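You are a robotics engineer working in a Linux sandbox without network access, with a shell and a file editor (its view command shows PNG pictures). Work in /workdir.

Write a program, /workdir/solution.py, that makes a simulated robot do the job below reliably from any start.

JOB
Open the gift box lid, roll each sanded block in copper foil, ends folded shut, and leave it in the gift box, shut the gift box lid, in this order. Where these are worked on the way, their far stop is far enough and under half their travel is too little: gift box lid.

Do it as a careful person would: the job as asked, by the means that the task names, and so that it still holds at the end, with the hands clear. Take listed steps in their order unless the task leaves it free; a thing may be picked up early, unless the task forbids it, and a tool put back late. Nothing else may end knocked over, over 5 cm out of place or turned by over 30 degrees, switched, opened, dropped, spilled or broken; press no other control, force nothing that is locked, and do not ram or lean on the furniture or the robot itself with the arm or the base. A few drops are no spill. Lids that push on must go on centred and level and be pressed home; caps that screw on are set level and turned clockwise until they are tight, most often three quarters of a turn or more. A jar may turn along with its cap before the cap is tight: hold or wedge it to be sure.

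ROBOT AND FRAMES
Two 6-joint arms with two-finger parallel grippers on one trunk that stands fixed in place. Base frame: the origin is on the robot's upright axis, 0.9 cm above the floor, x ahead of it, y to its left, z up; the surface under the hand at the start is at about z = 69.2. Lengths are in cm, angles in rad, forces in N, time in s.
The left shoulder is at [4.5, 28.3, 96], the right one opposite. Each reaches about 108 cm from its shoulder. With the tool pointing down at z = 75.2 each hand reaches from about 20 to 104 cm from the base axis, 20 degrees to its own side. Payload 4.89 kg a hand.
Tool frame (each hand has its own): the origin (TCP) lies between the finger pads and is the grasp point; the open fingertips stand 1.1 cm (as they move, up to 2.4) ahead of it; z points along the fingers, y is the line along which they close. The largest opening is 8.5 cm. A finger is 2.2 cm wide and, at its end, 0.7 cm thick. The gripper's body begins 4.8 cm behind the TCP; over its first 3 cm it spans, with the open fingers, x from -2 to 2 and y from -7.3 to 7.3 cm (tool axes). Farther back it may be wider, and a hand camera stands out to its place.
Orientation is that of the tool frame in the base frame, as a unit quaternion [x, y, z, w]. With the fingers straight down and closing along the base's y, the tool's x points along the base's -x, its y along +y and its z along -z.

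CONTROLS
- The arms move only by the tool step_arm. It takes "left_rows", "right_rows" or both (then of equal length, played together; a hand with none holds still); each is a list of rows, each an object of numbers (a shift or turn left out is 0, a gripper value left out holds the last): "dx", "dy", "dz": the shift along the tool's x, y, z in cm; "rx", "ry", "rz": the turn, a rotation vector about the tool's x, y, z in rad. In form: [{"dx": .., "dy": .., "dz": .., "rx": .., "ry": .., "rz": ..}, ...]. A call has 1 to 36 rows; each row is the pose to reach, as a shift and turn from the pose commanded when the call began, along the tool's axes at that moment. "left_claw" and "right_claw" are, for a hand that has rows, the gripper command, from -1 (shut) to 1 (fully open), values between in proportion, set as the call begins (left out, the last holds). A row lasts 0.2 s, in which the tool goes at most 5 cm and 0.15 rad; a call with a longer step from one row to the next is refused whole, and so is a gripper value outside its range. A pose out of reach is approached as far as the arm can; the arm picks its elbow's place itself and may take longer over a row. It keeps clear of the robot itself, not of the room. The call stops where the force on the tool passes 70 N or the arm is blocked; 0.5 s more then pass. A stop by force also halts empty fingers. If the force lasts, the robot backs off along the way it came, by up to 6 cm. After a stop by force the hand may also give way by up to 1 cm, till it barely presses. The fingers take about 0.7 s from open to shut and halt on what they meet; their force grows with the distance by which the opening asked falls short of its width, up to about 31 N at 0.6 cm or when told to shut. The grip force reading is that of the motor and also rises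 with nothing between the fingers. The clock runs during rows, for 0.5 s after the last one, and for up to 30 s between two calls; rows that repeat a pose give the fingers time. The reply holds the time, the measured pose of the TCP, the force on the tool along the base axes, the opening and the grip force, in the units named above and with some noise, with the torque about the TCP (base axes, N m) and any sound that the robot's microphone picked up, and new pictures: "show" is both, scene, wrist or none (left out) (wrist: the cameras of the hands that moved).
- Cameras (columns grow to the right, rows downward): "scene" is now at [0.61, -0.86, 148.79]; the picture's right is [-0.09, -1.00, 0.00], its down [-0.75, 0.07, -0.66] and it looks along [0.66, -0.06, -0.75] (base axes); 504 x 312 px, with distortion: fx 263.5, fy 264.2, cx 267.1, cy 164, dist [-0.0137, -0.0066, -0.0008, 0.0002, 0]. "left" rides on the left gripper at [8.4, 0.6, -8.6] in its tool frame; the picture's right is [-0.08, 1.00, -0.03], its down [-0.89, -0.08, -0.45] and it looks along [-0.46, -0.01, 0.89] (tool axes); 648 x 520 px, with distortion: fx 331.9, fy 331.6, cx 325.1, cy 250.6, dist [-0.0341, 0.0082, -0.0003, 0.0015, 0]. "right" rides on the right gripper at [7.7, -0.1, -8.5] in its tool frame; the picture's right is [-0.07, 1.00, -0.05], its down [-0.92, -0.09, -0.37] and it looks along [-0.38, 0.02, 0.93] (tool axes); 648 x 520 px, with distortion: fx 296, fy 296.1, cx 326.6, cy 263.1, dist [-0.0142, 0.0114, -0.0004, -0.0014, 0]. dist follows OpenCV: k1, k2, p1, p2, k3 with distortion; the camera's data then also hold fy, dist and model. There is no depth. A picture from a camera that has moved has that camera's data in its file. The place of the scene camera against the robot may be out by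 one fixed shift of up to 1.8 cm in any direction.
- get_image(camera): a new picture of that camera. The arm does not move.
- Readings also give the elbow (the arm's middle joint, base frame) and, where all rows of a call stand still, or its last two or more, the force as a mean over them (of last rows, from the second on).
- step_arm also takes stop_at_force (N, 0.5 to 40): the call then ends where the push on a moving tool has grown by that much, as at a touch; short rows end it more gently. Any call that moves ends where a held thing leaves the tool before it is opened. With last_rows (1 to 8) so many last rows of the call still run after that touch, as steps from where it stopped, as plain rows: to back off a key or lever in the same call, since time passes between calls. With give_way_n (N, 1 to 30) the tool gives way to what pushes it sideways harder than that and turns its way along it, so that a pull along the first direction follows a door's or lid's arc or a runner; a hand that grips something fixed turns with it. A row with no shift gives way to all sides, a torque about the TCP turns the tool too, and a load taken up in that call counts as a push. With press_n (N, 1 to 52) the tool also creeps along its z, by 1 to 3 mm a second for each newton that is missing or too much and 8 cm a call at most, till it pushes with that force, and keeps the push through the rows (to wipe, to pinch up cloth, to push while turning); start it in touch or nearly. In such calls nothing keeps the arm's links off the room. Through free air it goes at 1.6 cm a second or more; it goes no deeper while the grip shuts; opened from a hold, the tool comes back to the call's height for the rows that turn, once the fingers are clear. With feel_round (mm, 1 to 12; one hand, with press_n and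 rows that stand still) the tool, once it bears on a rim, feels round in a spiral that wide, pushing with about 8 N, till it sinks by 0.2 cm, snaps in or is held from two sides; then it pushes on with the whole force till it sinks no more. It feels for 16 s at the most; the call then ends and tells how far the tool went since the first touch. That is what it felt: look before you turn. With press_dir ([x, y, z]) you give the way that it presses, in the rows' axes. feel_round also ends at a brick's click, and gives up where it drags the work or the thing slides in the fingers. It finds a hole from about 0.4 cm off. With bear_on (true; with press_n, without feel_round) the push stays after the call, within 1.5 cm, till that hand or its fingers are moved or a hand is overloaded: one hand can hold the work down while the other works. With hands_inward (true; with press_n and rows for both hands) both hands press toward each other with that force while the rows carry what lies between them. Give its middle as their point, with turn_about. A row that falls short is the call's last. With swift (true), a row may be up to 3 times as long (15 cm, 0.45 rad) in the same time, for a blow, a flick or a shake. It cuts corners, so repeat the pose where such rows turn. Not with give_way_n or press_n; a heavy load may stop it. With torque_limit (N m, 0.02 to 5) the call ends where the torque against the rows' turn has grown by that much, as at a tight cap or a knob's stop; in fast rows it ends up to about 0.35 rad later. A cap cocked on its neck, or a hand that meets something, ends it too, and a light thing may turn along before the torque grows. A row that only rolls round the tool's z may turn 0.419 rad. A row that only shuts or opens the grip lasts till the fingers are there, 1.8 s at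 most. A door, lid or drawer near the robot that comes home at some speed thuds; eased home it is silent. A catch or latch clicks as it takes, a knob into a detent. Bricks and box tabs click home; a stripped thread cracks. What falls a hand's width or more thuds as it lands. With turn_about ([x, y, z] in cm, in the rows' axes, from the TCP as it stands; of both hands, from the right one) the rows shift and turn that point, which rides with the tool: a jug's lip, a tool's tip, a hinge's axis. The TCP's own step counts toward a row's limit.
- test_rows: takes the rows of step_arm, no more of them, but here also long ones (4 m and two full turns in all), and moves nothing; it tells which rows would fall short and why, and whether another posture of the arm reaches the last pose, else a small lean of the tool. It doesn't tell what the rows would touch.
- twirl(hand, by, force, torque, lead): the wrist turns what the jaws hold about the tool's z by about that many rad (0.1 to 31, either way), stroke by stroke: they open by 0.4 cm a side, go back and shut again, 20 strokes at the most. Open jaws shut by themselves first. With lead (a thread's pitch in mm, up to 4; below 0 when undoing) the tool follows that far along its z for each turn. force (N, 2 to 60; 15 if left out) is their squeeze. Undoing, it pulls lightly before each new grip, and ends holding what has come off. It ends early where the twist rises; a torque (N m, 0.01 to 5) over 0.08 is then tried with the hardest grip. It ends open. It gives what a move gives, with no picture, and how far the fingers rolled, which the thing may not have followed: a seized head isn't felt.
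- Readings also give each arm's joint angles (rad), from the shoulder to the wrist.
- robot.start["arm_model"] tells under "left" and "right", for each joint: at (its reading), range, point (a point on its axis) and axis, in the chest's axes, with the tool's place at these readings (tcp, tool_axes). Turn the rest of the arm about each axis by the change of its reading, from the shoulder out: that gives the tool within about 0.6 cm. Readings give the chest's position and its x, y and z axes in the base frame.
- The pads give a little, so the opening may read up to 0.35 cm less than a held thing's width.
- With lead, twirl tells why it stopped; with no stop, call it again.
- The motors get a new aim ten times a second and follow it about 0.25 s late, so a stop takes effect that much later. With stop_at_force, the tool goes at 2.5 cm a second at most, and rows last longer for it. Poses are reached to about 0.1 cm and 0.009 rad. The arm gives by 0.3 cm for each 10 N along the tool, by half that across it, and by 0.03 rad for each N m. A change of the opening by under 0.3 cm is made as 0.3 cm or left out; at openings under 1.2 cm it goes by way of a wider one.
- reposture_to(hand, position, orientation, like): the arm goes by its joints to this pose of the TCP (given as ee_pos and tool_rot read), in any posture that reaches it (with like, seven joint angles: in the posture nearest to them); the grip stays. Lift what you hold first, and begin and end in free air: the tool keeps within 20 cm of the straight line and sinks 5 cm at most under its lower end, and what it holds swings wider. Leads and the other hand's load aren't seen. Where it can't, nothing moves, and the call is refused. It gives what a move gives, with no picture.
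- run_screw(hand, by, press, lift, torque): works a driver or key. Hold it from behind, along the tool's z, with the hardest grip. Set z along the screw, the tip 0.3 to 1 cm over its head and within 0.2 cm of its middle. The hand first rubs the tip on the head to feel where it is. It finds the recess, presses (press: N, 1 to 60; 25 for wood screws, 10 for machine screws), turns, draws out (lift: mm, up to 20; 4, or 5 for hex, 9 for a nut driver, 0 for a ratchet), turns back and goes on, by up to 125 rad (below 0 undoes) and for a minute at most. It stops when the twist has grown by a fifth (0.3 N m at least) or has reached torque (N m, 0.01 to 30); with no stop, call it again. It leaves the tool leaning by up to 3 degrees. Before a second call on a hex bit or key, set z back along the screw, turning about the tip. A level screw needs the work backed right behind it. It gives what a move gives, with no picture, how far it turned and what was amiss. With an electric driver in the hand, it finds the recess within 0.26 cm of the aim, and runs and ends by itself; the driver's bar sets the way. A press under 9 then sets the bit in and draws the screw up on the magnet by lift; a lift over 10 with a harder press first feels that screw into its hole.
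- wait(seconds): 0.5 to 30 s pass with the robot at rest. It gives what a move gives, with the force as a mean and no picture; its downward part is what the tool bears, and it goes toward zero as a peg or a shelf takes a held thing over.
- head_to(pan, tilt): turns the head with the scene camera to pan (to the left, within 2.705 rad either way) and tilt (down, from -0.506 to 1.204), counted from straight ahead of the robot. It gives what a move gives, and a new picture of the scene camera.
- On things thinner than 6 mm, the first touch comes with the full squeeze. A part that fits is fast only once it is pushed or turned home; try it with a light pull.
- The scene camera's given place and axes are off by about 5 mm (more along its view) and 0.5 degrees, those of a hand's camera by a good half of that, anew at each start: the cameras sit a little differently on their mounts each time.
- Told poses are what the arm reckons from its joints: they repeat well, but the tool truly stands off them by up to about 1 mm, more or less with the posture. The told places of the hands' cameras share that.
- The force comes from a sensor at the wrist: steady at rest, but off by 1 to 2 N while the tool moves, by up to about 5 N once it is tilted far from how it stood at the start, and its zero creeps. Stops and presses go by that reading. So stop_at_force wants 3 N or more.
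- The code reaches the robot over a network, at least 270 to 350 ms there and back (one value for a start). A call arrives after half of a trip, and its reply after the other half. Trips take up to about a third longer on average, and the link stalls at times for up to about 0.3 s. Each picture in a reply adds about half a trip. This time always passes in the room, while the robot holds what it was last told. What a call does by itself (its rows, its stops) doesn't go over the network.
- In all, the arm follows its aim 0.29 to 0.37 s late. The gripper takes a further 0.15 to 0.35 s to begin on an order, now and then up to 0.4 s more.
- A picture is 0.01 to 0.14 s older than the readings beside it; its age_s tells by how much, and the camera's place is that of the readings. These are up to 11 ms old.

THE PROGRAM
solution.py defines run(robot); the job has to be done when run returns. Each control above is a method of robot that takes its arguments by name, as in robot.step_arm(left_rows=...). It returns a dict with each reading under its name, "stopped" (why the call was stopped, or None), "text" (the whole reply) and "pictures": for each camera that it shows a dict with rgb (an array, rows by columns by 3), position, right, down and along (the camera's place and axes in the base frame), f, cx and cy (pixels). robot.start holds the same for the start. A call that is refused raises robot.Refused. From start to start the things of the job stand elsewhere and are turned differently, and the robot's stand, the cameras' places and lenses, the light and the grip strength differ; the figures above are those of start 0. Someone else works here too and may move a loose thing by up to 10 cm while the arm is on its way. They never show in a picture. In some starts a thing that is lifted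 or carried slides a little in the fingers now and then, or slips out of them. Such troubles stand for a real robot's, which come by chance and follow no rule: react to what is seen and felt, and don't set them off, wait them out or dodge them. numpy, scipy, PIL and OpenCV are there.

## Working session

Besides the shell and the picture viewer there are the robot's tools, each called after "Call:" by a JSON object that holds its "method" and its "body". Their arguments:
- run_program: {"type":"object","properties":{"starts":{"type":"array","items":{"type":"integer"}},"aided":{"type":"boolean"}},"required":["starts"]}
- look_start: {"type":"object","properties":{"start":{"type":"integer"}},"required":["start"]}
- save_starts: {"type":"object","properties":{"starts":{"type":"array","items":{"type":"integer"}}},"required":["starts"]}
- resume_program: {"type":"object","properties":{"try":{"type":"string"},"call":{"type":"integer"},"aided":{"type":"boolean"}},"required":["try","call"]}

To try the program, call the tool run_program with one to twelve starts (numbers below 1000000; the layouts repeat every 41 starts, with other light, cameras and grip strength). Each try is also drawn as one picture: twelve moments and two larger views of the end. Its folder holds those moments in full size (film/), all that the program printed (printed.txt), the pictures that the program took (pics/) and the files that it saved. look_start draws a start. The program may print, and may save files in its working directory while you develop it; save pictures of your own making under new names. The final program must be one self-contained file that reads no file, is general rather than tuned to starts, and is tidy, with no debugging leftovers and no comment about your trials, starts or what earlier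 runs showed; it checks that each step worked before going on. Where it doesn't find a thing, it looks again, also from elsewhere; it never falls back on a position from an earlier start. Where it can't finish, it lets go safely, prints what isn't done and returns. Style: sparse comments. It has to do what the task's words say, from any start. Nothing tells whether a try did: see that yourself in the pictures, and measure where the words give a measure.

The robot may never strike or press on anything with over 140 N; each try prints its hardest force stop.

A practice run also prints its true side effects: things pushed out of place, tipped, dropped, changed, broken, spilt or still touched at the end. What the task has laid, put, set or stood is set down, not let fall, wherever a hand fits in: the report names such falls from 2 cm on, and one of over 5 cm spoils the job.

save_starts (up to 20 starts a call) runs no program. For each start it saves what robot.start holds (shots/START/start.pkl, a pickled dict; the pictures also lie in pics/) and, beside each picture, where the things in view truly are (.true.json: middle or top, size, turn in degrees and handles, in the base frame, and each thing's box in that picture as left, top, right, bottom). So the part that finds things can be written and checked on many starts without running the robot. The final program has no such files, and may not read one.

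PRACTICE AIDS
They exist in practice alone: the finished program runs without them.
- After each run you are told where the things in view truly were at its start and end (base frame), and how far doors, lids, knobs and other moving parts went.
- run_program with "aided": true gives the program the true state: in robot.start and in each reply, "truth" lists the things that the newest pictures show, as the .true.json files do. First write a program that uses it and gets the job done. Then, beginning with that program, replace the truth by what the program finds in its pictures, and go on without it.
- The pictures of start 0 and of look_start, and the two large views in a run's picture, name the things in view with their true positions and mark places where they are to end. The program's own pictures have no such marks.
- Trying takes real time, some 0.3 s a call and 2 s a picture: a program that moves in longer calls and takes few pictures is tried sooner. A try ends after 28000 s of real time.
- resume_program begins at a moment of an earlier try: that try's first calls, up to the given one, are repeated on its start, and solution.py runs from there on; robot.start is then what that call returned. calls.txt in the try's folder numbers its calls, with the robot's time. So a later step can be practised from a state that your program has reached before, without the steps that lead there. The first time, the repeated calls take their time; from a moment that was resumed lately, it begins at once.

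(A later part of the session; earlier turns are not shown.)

View /tmp/m.png

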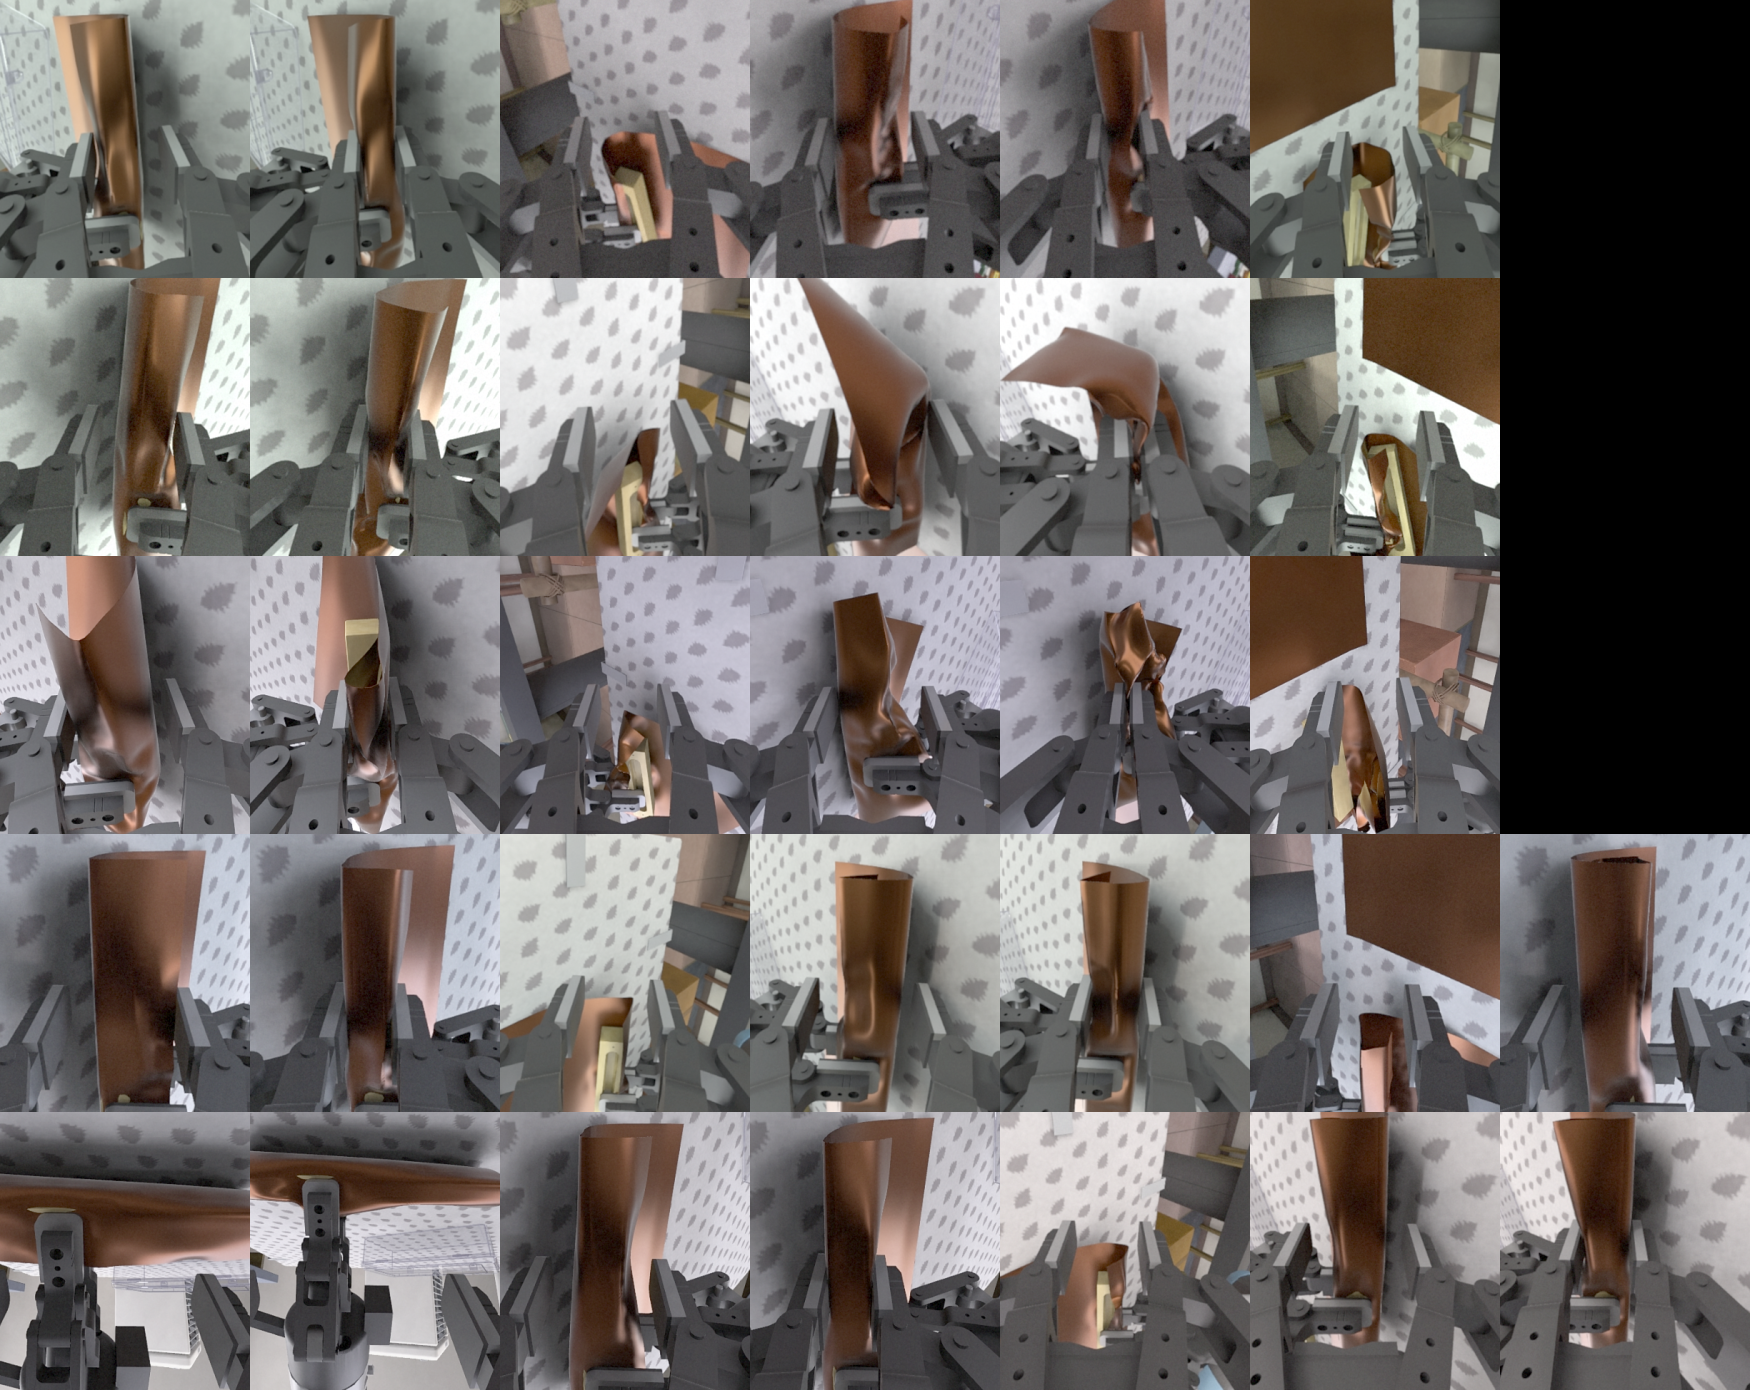

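```bash
cd /workdir && wc -l src/*.py dev/*.py
```

```text
   281 src/a_motion.py
    14 src/b_sight.py
   241 src/c_box.py
   285 src/d_wrap.py
    83 src/e_main.py
    19 dev/e1.py
    26 dev/e10.py
    41 dev/e11.py
    47 dev/e12.py
    26 dev/e13.py
    81 dev/e14.py
    48 dev/e15.py
    39 dev/e16.py
    49 dev/e17.py
    27 dev/e18.py
    23 dev/e19.py
    29 dev/e2.py
    38 dev/e20.py
    50 dev/e21.py
    48 dev/e22.py
    36 dev/e23.py
    34 dev/e24.py
     5 dev/e25.py
     5 dev/e26.py
    27 dev/e27.py
     4 dev/e28.py
    37 dev/e29.py
    45 dev/e3.py
    40 dev/e30.py
     8 dev/e31.py
    34 dev/e4.py
    21 dev/e5.py
    25 dev/e6.py
    33 dev/e7.py
    43 dev/e8.py
    29 dev/e9.py
    40 dev/eye.py
    58 dev/f1.py
    33 dev/f2.py
    25 dev/f3.py
    66 dev/f4.py
    57 dev/hook.py
   118 dev/lib0.py
    15 dev/t_box.py
     9 dev/t_one.py
    19 dev/t_reach.py
    18 dev/t_roll.py
     2 dev/var.py
  2381 total
```

```bash
cd /workdir && cat src/a_motion.py src/b_sight.py
```

```text
"""Opens the gift box, rolls each block in a sheet of foil, packs it and shuts the box."""
import contextlib
import itertools

import cv2
import numpy as np
from scipy import ndimage
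from scipy.optimize import least_squares, minimize
from scipy.spatial.transform import Rotation

X, Y, UP = np.eye(3)
QUARTER = np.pi / 2
WIDE = 8.5
PAD = np.array([1.1, 0.5])  # half section of the shut fingertips
CLEAR = 13.0                # travel height over the table


class Trouble(Exception):
    """A step did not work."""


# ---------------------------------------------------------------- geometry

def unit(v):
    return np.asarray(v, float) / np.linalg.norm(v)


def turn(axis, angle):
    return Rotation.from_rotvec(np.asarray(axis, float) * angle).as_matrix()


def wrapped(angle, period=2 * np.pi):
    return (angle + period / 2) % period - period / 2


def heading(v):
    return np.arctan2(v[1], v[0])


def steps(first, last, count):
    return np.linspace(first, last, count + 1)[1:]


class Pose:
    def __init__(self, p=(0, 0, 0), R=np.eye(3)):
        self.p, self.R = np.array(p, float), R

    def __mul__(self, other):
        return Pose(self.p + self.R @ other.p, self.R @ other.R)

    def __add__(self, shift):
        return Pose(self.p + shift, self.R)

    def inverse(self):
        return Pose(-self.p @ self.R, self.R.T)

    def to_base(self, points):
        return np.asarray(points) @ self.R.T + self.p

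    def to_own(self, points):
        return (np.asarray(points) - self.p) @ self.R

    def back(self, distance):
        return self + self.R[:, 2] * -distance

    def toward(self, other, share):
        twist = Rotation.from_matrix(self.R.T @ other.R).as_rotvec()
        return Pose(self.p + (other.p - self.p) * share, self.R @ turn(twist, share))

    def distance(self, other):
        return np.linalg.norm(self.p - other.p) + 10 * Rotation.from_matrix(self.R.T @ other.R).magnitude()

    @property
    def yaw(self):
        return heading(self.R[:, 0])


def level(p, yaw):
    return Pose(p, turn(UP, yaw))


def aim(along, camera):
    """Tool axes with the fingers along one direction and the camera toward another."""
    z = unit(along)
    x = unit(camera - z * (camera @ z))
    return np.column_stack([x, np.cross(z, x), z])


def leaning(side, outward, forward=0.0):
    """Tool axes with the camera toward +-y, tilted out to that side and then forward."""
    return turn(Y, forward) @ aim(-UP - Y * side * np.tan(outward), Y * side)


def tip(opening=0.0):
    """How far the fingertips stand ahead of the TCP."""
    return np.sqrt(5.75 ** 2 - (opening / 2 - 0.55) ** 2) - 3.3


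def fingertip(point, R, facing=-UP):
    """Pose in which the shut fingertips meet a surface at this point."""
    corner = PAD * np.clip(20 * (facing @ R)[:2], -1, 1)
    return Pose(point - R @ [*corner, tip()], R)


def outside(points, pose, low, high):
    """Least level distance of points from a rectangle, negative within it."""
    own = pose.to_own(points)[..., :2]
    over = np.maximum(np.subtract(low, own), own - high)
    return (np.linalg.norm(np.maximum(over, 0), axis=-1) + np.minimum(over.max(-1), 0)).min()


def inside(points, polygon):
    """Least level distance of points from a polygon's rim, negative outside it."""
    return min(cv2.pointPolygonTest(np.float32(polygon), (float(x), float(y)), True) for x, y, _ in points)


# ---------------------------------------------------------------- arms

class Arm:
    def __init__(self, rig, name, side):
        self.rig, self.name, self.side = rig, name, side
        start = rig.robot.start
        model = start["arm_model"][name]
        joints, across = np.array(model["point"]), unit(model["axis"][1])
        links = np.linalg.norm(np.cross(np.diff(joints[[1, 3, 4]], axis=0), across), axis=1)
        hand = model["tcp"] - joints[5]
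        self.shoulder = joints[0] + start["chest position"]
        self.offset = (joints[5] - joints[0]) @ across
        self.length = links.sum()
        self.wrist = abs(hand @ model["axis"][5])
        self.hand = hand @ model["tool_axes"][2]
        self.read(start)
        self.goal = self.pose

    def read(self, reply):
        axes = Rotation.from_quat(reply[self.name + "_tool_rot"]).as_matrix()
        self.pose = Pose(reply[self.name + "_ee_pos"], axes)
        self.force = np.array(reply[self.name + "_force"])
        self.opening = reply[self.name + "_gripper_width"]

    def posture(self, pose):
        """Wrist roll at this pose, and the least room left to any limit (about cm)."""
        centre = pose.back(self.hand).p - self.shoulder
        swing = heading(centre) - np.arcsin(np.clip(self.offset / np.hypot(*centre[:2]), -1, 1))
        across = np.array([-np.sin(swing), np.cos(swing), 0])
        link = np.cross(pose.R[:, 2], across)
        forearm_end = centre - unit(link) * self.wrist - across * self.offset
        roll = np.arctan2(link @ pose.R[:, 1], -link @ pose.R[:, 0])
        height = min(centre[2], forearm_end[2]) + self.shoulder[2] - self.rig.table
        return roll, min(self.length - 0.5 - np.linalg.norm(forearm_end), 2 * (height - 7.5),
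                         30 * (3.0 - abs(roll)), 30 * (np.linalg.norm(link) - 0.3))

    def room(self, *poses):
        return min(self.posture(pose)[1] for pose in poses)

    def swing(self, first, last):
        """Poses from one to another that keep the wrist roll within its range."""
        roll = self.posture(last)[0] - self.posture(first)[0]
        unrolled = last * level((0, 0, 0), -roll)
        return [first.toward(unrolled, s) * level((0, 0, 0), roll * s) for s in steps(0, 1, 4)]

    def above(self, pose, height):
        """The pose raised to a height over the table, or as near to it as the arm gets."""
        rise = max(0, self.rig.table + height - pose.p[2])
        while rise > 2 and self.room(pose + UP * rise) < min(0, self.room(pose)):
            rise -= 2
        return pose + UP * rise

    def route(self, target, height=CLEAR):
        """Up, across at a safe height and down to the target."""
        first, last = self.above(self.goal, height), self.above(target, height)
        return [first, *self.swing(first, last), target]

    def rows(self, way, speed):
        """Splits a way into rows. A number in it stands for so many rows at rest."""
        poses = [self.goal]
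        for target in way:
            last = poses[-1]
            if isinstance(target, int):
                poses += [last] * target
                continue
            angle = Rotation.from_matrix(last.R.T @ target.R).magnitude()
            count = int(np.ceil(max(np.linalg.norm(target.p - last.p) / speed, angle / 0.14) - 1e-3))
            poses += [last.toward(target, s) for s in steps(0, 1, count)]
        return poses[1:] or poses

    def move(self, *way, grip=None, **options):
        return self.rig.move({self: way}, {self: grip}, **options)

    def travel(self, target, height=CLEAR, grip=None):
        """Goes to the target while the other arm makes way."""
        other = self.rig.other(self)
        ways = {self: self.route(target, height)}
        limit = max(other.side * pose.p[1] for pose in (target, target.back(self.hand))) + 24
        nearest = min(other.side * pose.p[1] for pose in (other.goal, other.goal.back(self.hand)))
        if nearest < limit - 1:
            spot = np.clip(other.goal.p[0], 48, 60), other.side * max(limit, 22), self.rig.table + height + 4
            ways[other] = other.route(Pose(spot, leaning(other.side, 0)), height)
            ways[self].insert(1, min(int((limit - nearest) / 3), 8))
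        self.rig.move(ways, {self: grip})

    def touch(self, direction, depth, force=3.0):
        """Creeps along a direction and tells whether something was met."""
        return bool(self.move(self.goal + direction * depth, speed=0.12, stop_at_force=force))

    def press(self, force):
        self.move(8, press_n=force, bear_on=True, press_dir=(-UP @ self.goal.R).tolist())

    def ease_off(self):
        self.move(self.goal + UP * 6, speed=0.8)
        self.goal = self.pose


class Rig:
    def __init__(self, robot):
        self.robot = robot
        self.table = 69.5
        self.arms = self.left, self.right = Arm(self, "left", 1), Arm(self, "right", -1)

    def other(self, arm):
        return self.right if arm is self.left else self.left

    def nearer(self, point):
        return self.left if point[1] > 0 else self.right

    def move(self, ways, grips={}, speed=4.5, **options):
        """Plays the arms' ways together. Returns the reason of a stop that was asked for."""
        poses = {arm: arm.rows(way, speed) for arm, way in ways.items()}
        count = max(map(len, poses.values()))
        poses = {arm: way + way[-1:] * (count - len(way)) for arm, way in poses.items()}
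        done = halts = 0
        while done < count:
            parts = {arm: way[done:done + 36] for arm, way in poses.items()}
            stopped = self.step(parts, grips, options)
            if not stopped:
                done += 36
            elif "left the tool" in stopped and halts < 4:
                # Foil that slips off a finger ends the call too; the grip is checked later on.
                halts += 1
                done += int(np.argmin(sum(np.array([pose.distance(arm.goal) for pose in part])
                                          for arm, part in parts.items())))
                self.move({arm: [way[done]] for arm, way in poses.items()}, grips, speed)
            elif "stop_at_force" in options and "limit" not in stopped:
                return stopped
            else:
                raise Trouble(stopped)
        return None

    def step(self, parts, grips, options):
        call = dict(options)
        for arm, part in parts.items():
            own = [arm.goal.inverse() * pose for pose in part]
            values = [[*pose.p, *Rotation.from_matrix(pose.R).as_rotvec()] for pose in own]
            call[arm.name + "_rows"] = [dict(zip(("dx", "dy", "dz", "rx", "ry", "rz"), map(float, row)))
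                                        for row in values]
            if grips.get(arm) is not None:
                call[arm.name + "_claw"] = float(np.clip(2 * grips[arm] / WIDE - 1, -1, 1))
        reply = self.robot.step_arm(**call)
        for arm in self.arms:
            arm.read(reply)
        short = [arm for arm, part in parts.items()
                 if arm.name + " hand out of reach" in reply["text"] and arm.pose.distance(part[-1]) > 1.5]
        for arm, part in parts.items():
            # Rows are relative, so the reckoned goal is drawn to the reading after each long free move.
            free = arm.goal.distance(part[-1]) > 5 and np.linalg.norm(arm.force) < 7
            arm.goal = part[-1].toward(arm.pose, 1 if reply["stopped"] or arm in short else 0.7 * free)
        if short and not reply["stopped"]:
            raise Trouble("a pose is out of reach")
        return reply["stopped"]

    def both(self, way_of, grip=None, **options):
        return self.move({arm: way_of(arm) for arm in self.arms}, dict.fromkeys(self.arms, grip), **options)

    def withdraw(self):
        """Lets go where the hands are and lifts them clear."""
        for arm in self.arms:
            with contextlib.suppress(Trouble):
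                arm.move(3, arm.goal.back(2), arm.above(arm.goal.back(2), 20), speed=2.5,
                         grip=arm.opening + 1.2 * (arm.opening > 0.5))


# ---------------------------------------------------------------- sight

class Thing:
    """A block or sheet on the table, with its long side along its own y."""

    def __init__(self, pose, size):
        self.pose, self.size = pose, np.array(size, float)

    def outline(self):
        s = np.linspace(-0.5, 0.5, 9)
        rim = [(a, b, 0) for a in s for b in s if max(abs(a), abs(b)) == 0.5]
        return self.pose.to_base(rim * self.size)
```

```bash
cd /workdir && cat src/c_box.py
```

```text
# ---------------------------------------------------------------- the gift box
# Box frame: origin under its middle, x toward the hinge, z up.

HALF = (6.68, 9.92)
HINGE = np.array([6.9, 0, 4.67])
LID_DEPTH, LID_LENGTH = 1.3, 13.7
TAB_SIDE, TAB_HEIGHT = 6.1, 3.35
SQUEEZE = -0.55
LAG = 0.35      # tilt past upright that starts the lid
SLUMPED = 1.18  # tilt at which the box rests on its fallen lid


def wall_grip(arm, half, x, gap, forward, outward=0.3):
    point = np.array([x, arm.side * (half + gap), 3.0])
    R = leaning(arm.side, outward, forward)
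    return Pose(point - R @ (-PAD[0], 0, tip()), R)


def squeeze(rig, grip, height=CLEAR):
    """Takes the box between both shut hands; grip(arm, gap) gives their poses."""
    rig.both(lambda arm: arm.route(grip(arm, 2.0) + UP * 4, height), grip=0)
    if rig.both(lambda arm: [grip(arm, 2.0)], speed=0.5, stop_at_force=10):
        raise Trouble("there is no room beside the box")
    rig.both(lambda arm: [grip(arm, SQUEEZE)], speed=0.4)
    across = unit(rig.left.goal.p - rig.right.goal.p)
    yielded = sum(arm.side * (arm.pose.p - arm.goal.p) @ across for arm in rig.arms)
    if yielded < 0.5:
        let_go(rig, grip)
        raise Trouble("the box is not between the hands")


def let_go(rig, grip):
    rig.both(lambda arm: [*(grip(arm, gap) for gap in (-0.3, 0, 0.3, 1, 2)), grip(arm, 2) + UP * 7], speed=2.5)


def strokes(rig, box, goal):
    """Splits a move of the box into carries in which the hands stay left and right of it."""
    left = wrapped(goal.yaw - box.yaw)
    sense = 1 if left >= 0 else -1
    while True:
        options = []
        for quarters in range(4):
            start = wrapped(box.yaw + quarters * QUARTER)
            angle = left if sense * (start + left) < 0.95 else sense * 0.85 - start
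            if -1.05 < sense * start < 0.8:
                stroke = HALF[1 - quarters % 2], level(box.p, start), level(goal.p, start + angle)
                room = min(carry_lean(arm, *stroke)[0] for arm in rig.arms)
                options.append((min(room, 2) + 0.1 * abs(angle) - 0.01 * abs(start), angle, stroke))
        _, angle, stroke = max(options, key=lambda option: option[0])
        yield stroke
        box, left = level(goal.p, box.yaw + angle), left - angle
        if abs(left) < 1e-6:
            return


def carry_lean(arm, half, first, last):
    """The least lean that lets this hand do a carry, and the room it leaves."""
    options = []
    for lean in itertools.product((-0.1, -0.35, -0.6, -0.85, 0.2), (0.3, 0.55)):
        grip = wall_grip(arm, half, 0, 2, *lean)
        options.append((arm.room(*(frame * grip + UP * z for frame in (first, last) for z in (0, 8))), lean))
        if options[-1][0] > 4:
            break
    return max(options)


def carry_box(rig, box, goal):
    for half, first, last in strokes(rig, box, goal):
        lean = {arm: carry_lean(arm, half, first, last)[1] for arm in rig.arms}

        def grip_at(frame):
            return lambda arm, gap=SQUEEZE: frame * wall_grip(arm, half, 0, gap, *lean[arm])

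        count = int(max(np.linalg.norm(last.p - first.p) / 1.5, abs(last.yaw - first.yaw) / 0.11)) + 1
        frames = ([first + UP * z for z in (0.5, 1.4, 2.6)]
                  + [first.toward(last, s) + UP * 2.6 for s in steps(0, 1, count)]
                  + [last + UP * z for z in (1.5, 0.7, 0.3, 0)])
        squeeze(rig, grip_at(first))
        rig.both(lambda arm: [grip_at(frame)(arm) for frame in frames])
        let_go(rig, grip_at(last))


def tilted(box, angle, shift):
    """The box tipped over its rear edge, which meanwhile comes nearer by the shift."""
    edge = X * HALF[0]
    return box * Pose(edge - X * shift * min(angle / SLUMPED, 1), turn(Y, angle)) * Pose(-edge)


def unfolding(box, shift):
    """Stages from the box on its back to the open box. As the hinge rises, the lid sinks onto the table."""
    ahead, stages = box.R[:, 0], []
    for a in np.linspace(0, QUARTER, 16):
        over = Pose(HINGE, turn(Y, np.interp(a, (0, 0.42, 1.2), (0, LAG, 0)))) * Pose(-HINGE)
        lift = (UP * np.sin(a) + ahead * (1 - np.cos(a))) * LID_DEPTH
        stages.append((tilted(box, QUARTER, shift) * over + lift, QUARTER, LAG))
    return stages + [(tilted(box, a, shift) + (UP + ahead) * LID_DEPTH * max(0, a - LAG) / (QUARTER - LAG),
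                      a, min(a, LAG)) for a in steps(QUARTER, 0, 20)]


def tilt_grip(frame, angle, lag=0.0):
    return lambda arm, gap=SQUEEZE: frame * wall_grip(arm, HALF[1], -2.0, gap, -0.88 - lag, 0.3 + 0.38 * angle)


def catch_poses(box, shift, side):
    """For the box on its back: a finger on its front wall, and one before the tab on this side."""
    frame = box * Pose((HALF[0] - shift, 0, 2 * HALF[0]))
    holder = fingertip(X * 1.5, aim((0.6, 0.55 * side, -1), -Y * side))
    pusher = fingertip(np.array([2.1, side * TAB_SIDE, 0]), leaning(side, 0, -0.1), X)
    return frame * holder, frame * pusher


def opening_plan(rig, box):
    """How near to stand the box up and which hand pushes a tab, after the room this leaves."""
    best = None
    for shift in (3, 6, 9, 12, 15, 18):
        room, side = max((min(arm.room(catch_poses(box, shift, arm.side)[1] + box.R[:, 0] * 2.5), 9)
                          + 0.001 * arm.side * box.p[1], arm.side) for arm in rig.arms)
        farthest = tilt_grip(tilted(box, QUARTER + LAG, shift) + UP * 2, QUARTER, LAG)
        for arm in rig.arms:
            room = min(room, arm.room(tilt_grip(box, 0)(arm, 2)) + 1, arm.room(farthest(arm)))
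        best = max(best or (room, shift, side), (room - 0.02 * shift, shift, side))
        if room > 2:
            break
    return best


def work_place(rig, box, jobs, top):
    """A pose near the present one where the box can be opened and is in nothing's way."""
    foil = np.vstack([Thing(sheet.pose.toward(place, s), sheet.size).outline()
                      for sheet, _, place in jobs for s in (0, 0.33, 0.67, 1)])
    ends = np.vstack([block.outline() for _, block, _ in jobs])
    middles = [block.pose.p for _, block, _ in jobs]
    low, high = (-7.2, -10.1), (HINGE[0] + LID_LENGTH + 0.5, 10.1)
    options = []
    yaws = [*np.radians(np.arange(-30, 31, 10)), np.clip(box.yaw, -0.55, 0.55)]
    for dx, dy, yaw in itertools.product(range(-16, 27, 2), range(-20, 21, 2), yaws):
        place = level(box.p + (dx, dy, 0), yaw)
        free = min(outside(foil, place, low, high) - 2.5, outside(ends, place, low, high) - 1.5,
                   outside(middles, place, low, high) - 6,
                   inside(place.to_base(list(itertools.product((-7, 15), (-10, 10), [0]))), top) - 2)
        moved = np.hypot(dx, dy) + 4 * abs(wrapped(yaw - box.yaw))
        options.append((0.1 * moved + 0.7 * (moved > 0) + 3 * yaw ** 2 - 4 * min(free, 0), place))
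    best, best_cost = box, np.inf
    for cost, place in sorted(options, key=lambda option: option[0])[:400]:
        if cost < best_cost:
            room = min(opening_plan(rig, place)[0], closing_plan(rig, place)[0])
            cost += 2 * max(0, 2 - room)
            if cost < best_cost:
                best, best_cost = place, cost
    return best


def open_lid(rig, box):
    """The lid snaps shut harder than the box weighs, so the box is stood on its back to be held."""
    _, shift, side = opening_plan(rig, box)
    squeeze(rig, tilt_grip(box, 0))
    rig.both(lambda arm: [tilt_grip(tilted(box, a, shift), a)(arm) + UP * 0.6 * np.sin(2 * a)
                          for a in steps(0, QUARTER, 18)])
    let_go(rig, tilt_grip(tilted(box, QUARTER, shift), QUARTER))
    with contextlib.suppress(Trouble):
        undo_catch(rig, box, shift, side)
    stages = unfolding(box, shift)
    try:
        squeeze(rig, tilt_grip(*stages[0]), 20)
    except Trouble:
        stages = [stage for stage in stages if stage[1] < SLUMPED + 0.01]
        squeeze(rig, tilt_grip(*stages[0]))
    rig.both(lambda arm: [tilt_grip(*stage)(arm) for stage in stages])
    let_go(rig, tilt_grip(box, 0))


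def undo_catch(rig, box, shift, side):
    pusher = rig.left if side > 0 else rig.right
    holder = rig.other(pusher)
    on_wall = dict(zip((holder, pusher), catch_poses(box, shift, side)))
    ahead, across = box.R[:, 0], box.R[:, 1]
    rig.both(lambda arm: [*arm.route(on_wall[arm] + UP * 4 + across * arm.side * 7, 20)])
    rig.both(lambda arm: [on_wall[arm] + UP * 3, on_wall[arm] + UP * 0.7], speed=2.5)
    try:
        if not holder.touch(-UP, 1.6, 4):
            raise Trouble("the box does not stand on its back")
        holder.press(50)
        pusher.touch(-UP, 1.6)
        pusher.move(pusher.goal + UP * 0.14)
        pusher.touch(ahead, 2.6, 5)
        at_tab = pusher.goal
        for force in (19, 26, 34):
            pusher.move(at_tab + ahead * 2.2, speed=0.08, stop_at_force=force)
            given = (pusher.pose.p - at_tab.p) @ ahead
            pusher.move(at_tab + ahead * -0.2, speed=0.4)
            if given > 0.45:
                break
    finally:
        pusher.move(pusher.goal + UP * 4)
        holder.ease_off()
        rig.both(lambda arm: [arm.goal + across * arm.side * 7])


def lid_finger(arm, box, angle, radius, face, yaw, gap=0.0):
    """A finger across the lid's side edge, on its outer (1) or inner (-1) face."""
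    point = HINGE + turn(Y, angle) @ (-radius, arm.side * (10 + gap), 0.55 + face * 2.2)
    R = turn(UP, arm.side * yaw) @ leaning(-arm.side, -0.9)
    return box * Pose(point, R).back(tip() - 1.6)


def closing_plan(rig, box):
    """The hand that lifts the open lid, how far out and how far turned to the robot, after the room left."""
    options = [(min(arm.room(lid_finger(arm, box, 3.05, radius, 1, yaw)), 2 + 0.2 * radius - 0.5 * yaw),
                arm.side, radius, yaw)
               for arm in rig.arms for radius in (7, 9.5, 12) for yaw in (0.0, 0.3, 0.6)]
    return max(options)


def lower_lid(rig, box):
    """One finger lifts the lid over the top, where it sinks onto a finger of the other hand."""
    _, side, radius, yaw = closing_plan(rig, box)

    def finger(arm, angle, gap=0.0):
        if arm.side == side:
            return lid_finger(arm, box, angle, np.interp(angle, (1.6, 2.6), (10, radius)), 1,
                              np.interp(angle, (1.6, 2.6), (0, yaw)), gap)
        return lid_finger(arm, box, np.interp(angle, (0.5, 1.4, 3.05), (0.3, 1.2, 1.25)), 11, -1, 0.0, gap)

    rig.both(lambda arm: arm.route(finger(arm, 3.05, 5)), grip=0)
    rig.both(lambda arm: [*(finger(arm, 3.05, gap) for gap in steps(5, 0, 5)),
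                          *(finger(arm, angle) for angle in steps(3.05, 0.5, 31))])
    rig.both(lambda arm: [arm.goal.back(distance) for distance in (*steps(0, 3, 8), 5, 8)])


def press_lid(rig, box):
    """Presses the lid home over its catch."""
    options = [(arm, box * fingertip(np.array([-4.3, 0, HINGE[2] + LID_DEPTH]), leaning(arm.side, 0, lean)))
               for lean in (0, -0.3) for arm in rig.arms]
    arm, pose = max(options, key=lambda option: min(option[0].room(option[1]), 4))
    arm.travel(pose + UP * 1.6, grip=0)
    met = arm.touch(-UP, 4, 36)
    arm.move(pose + UP * 6)
    if not met:
        raise Trouble("the lid is not on the box")
```

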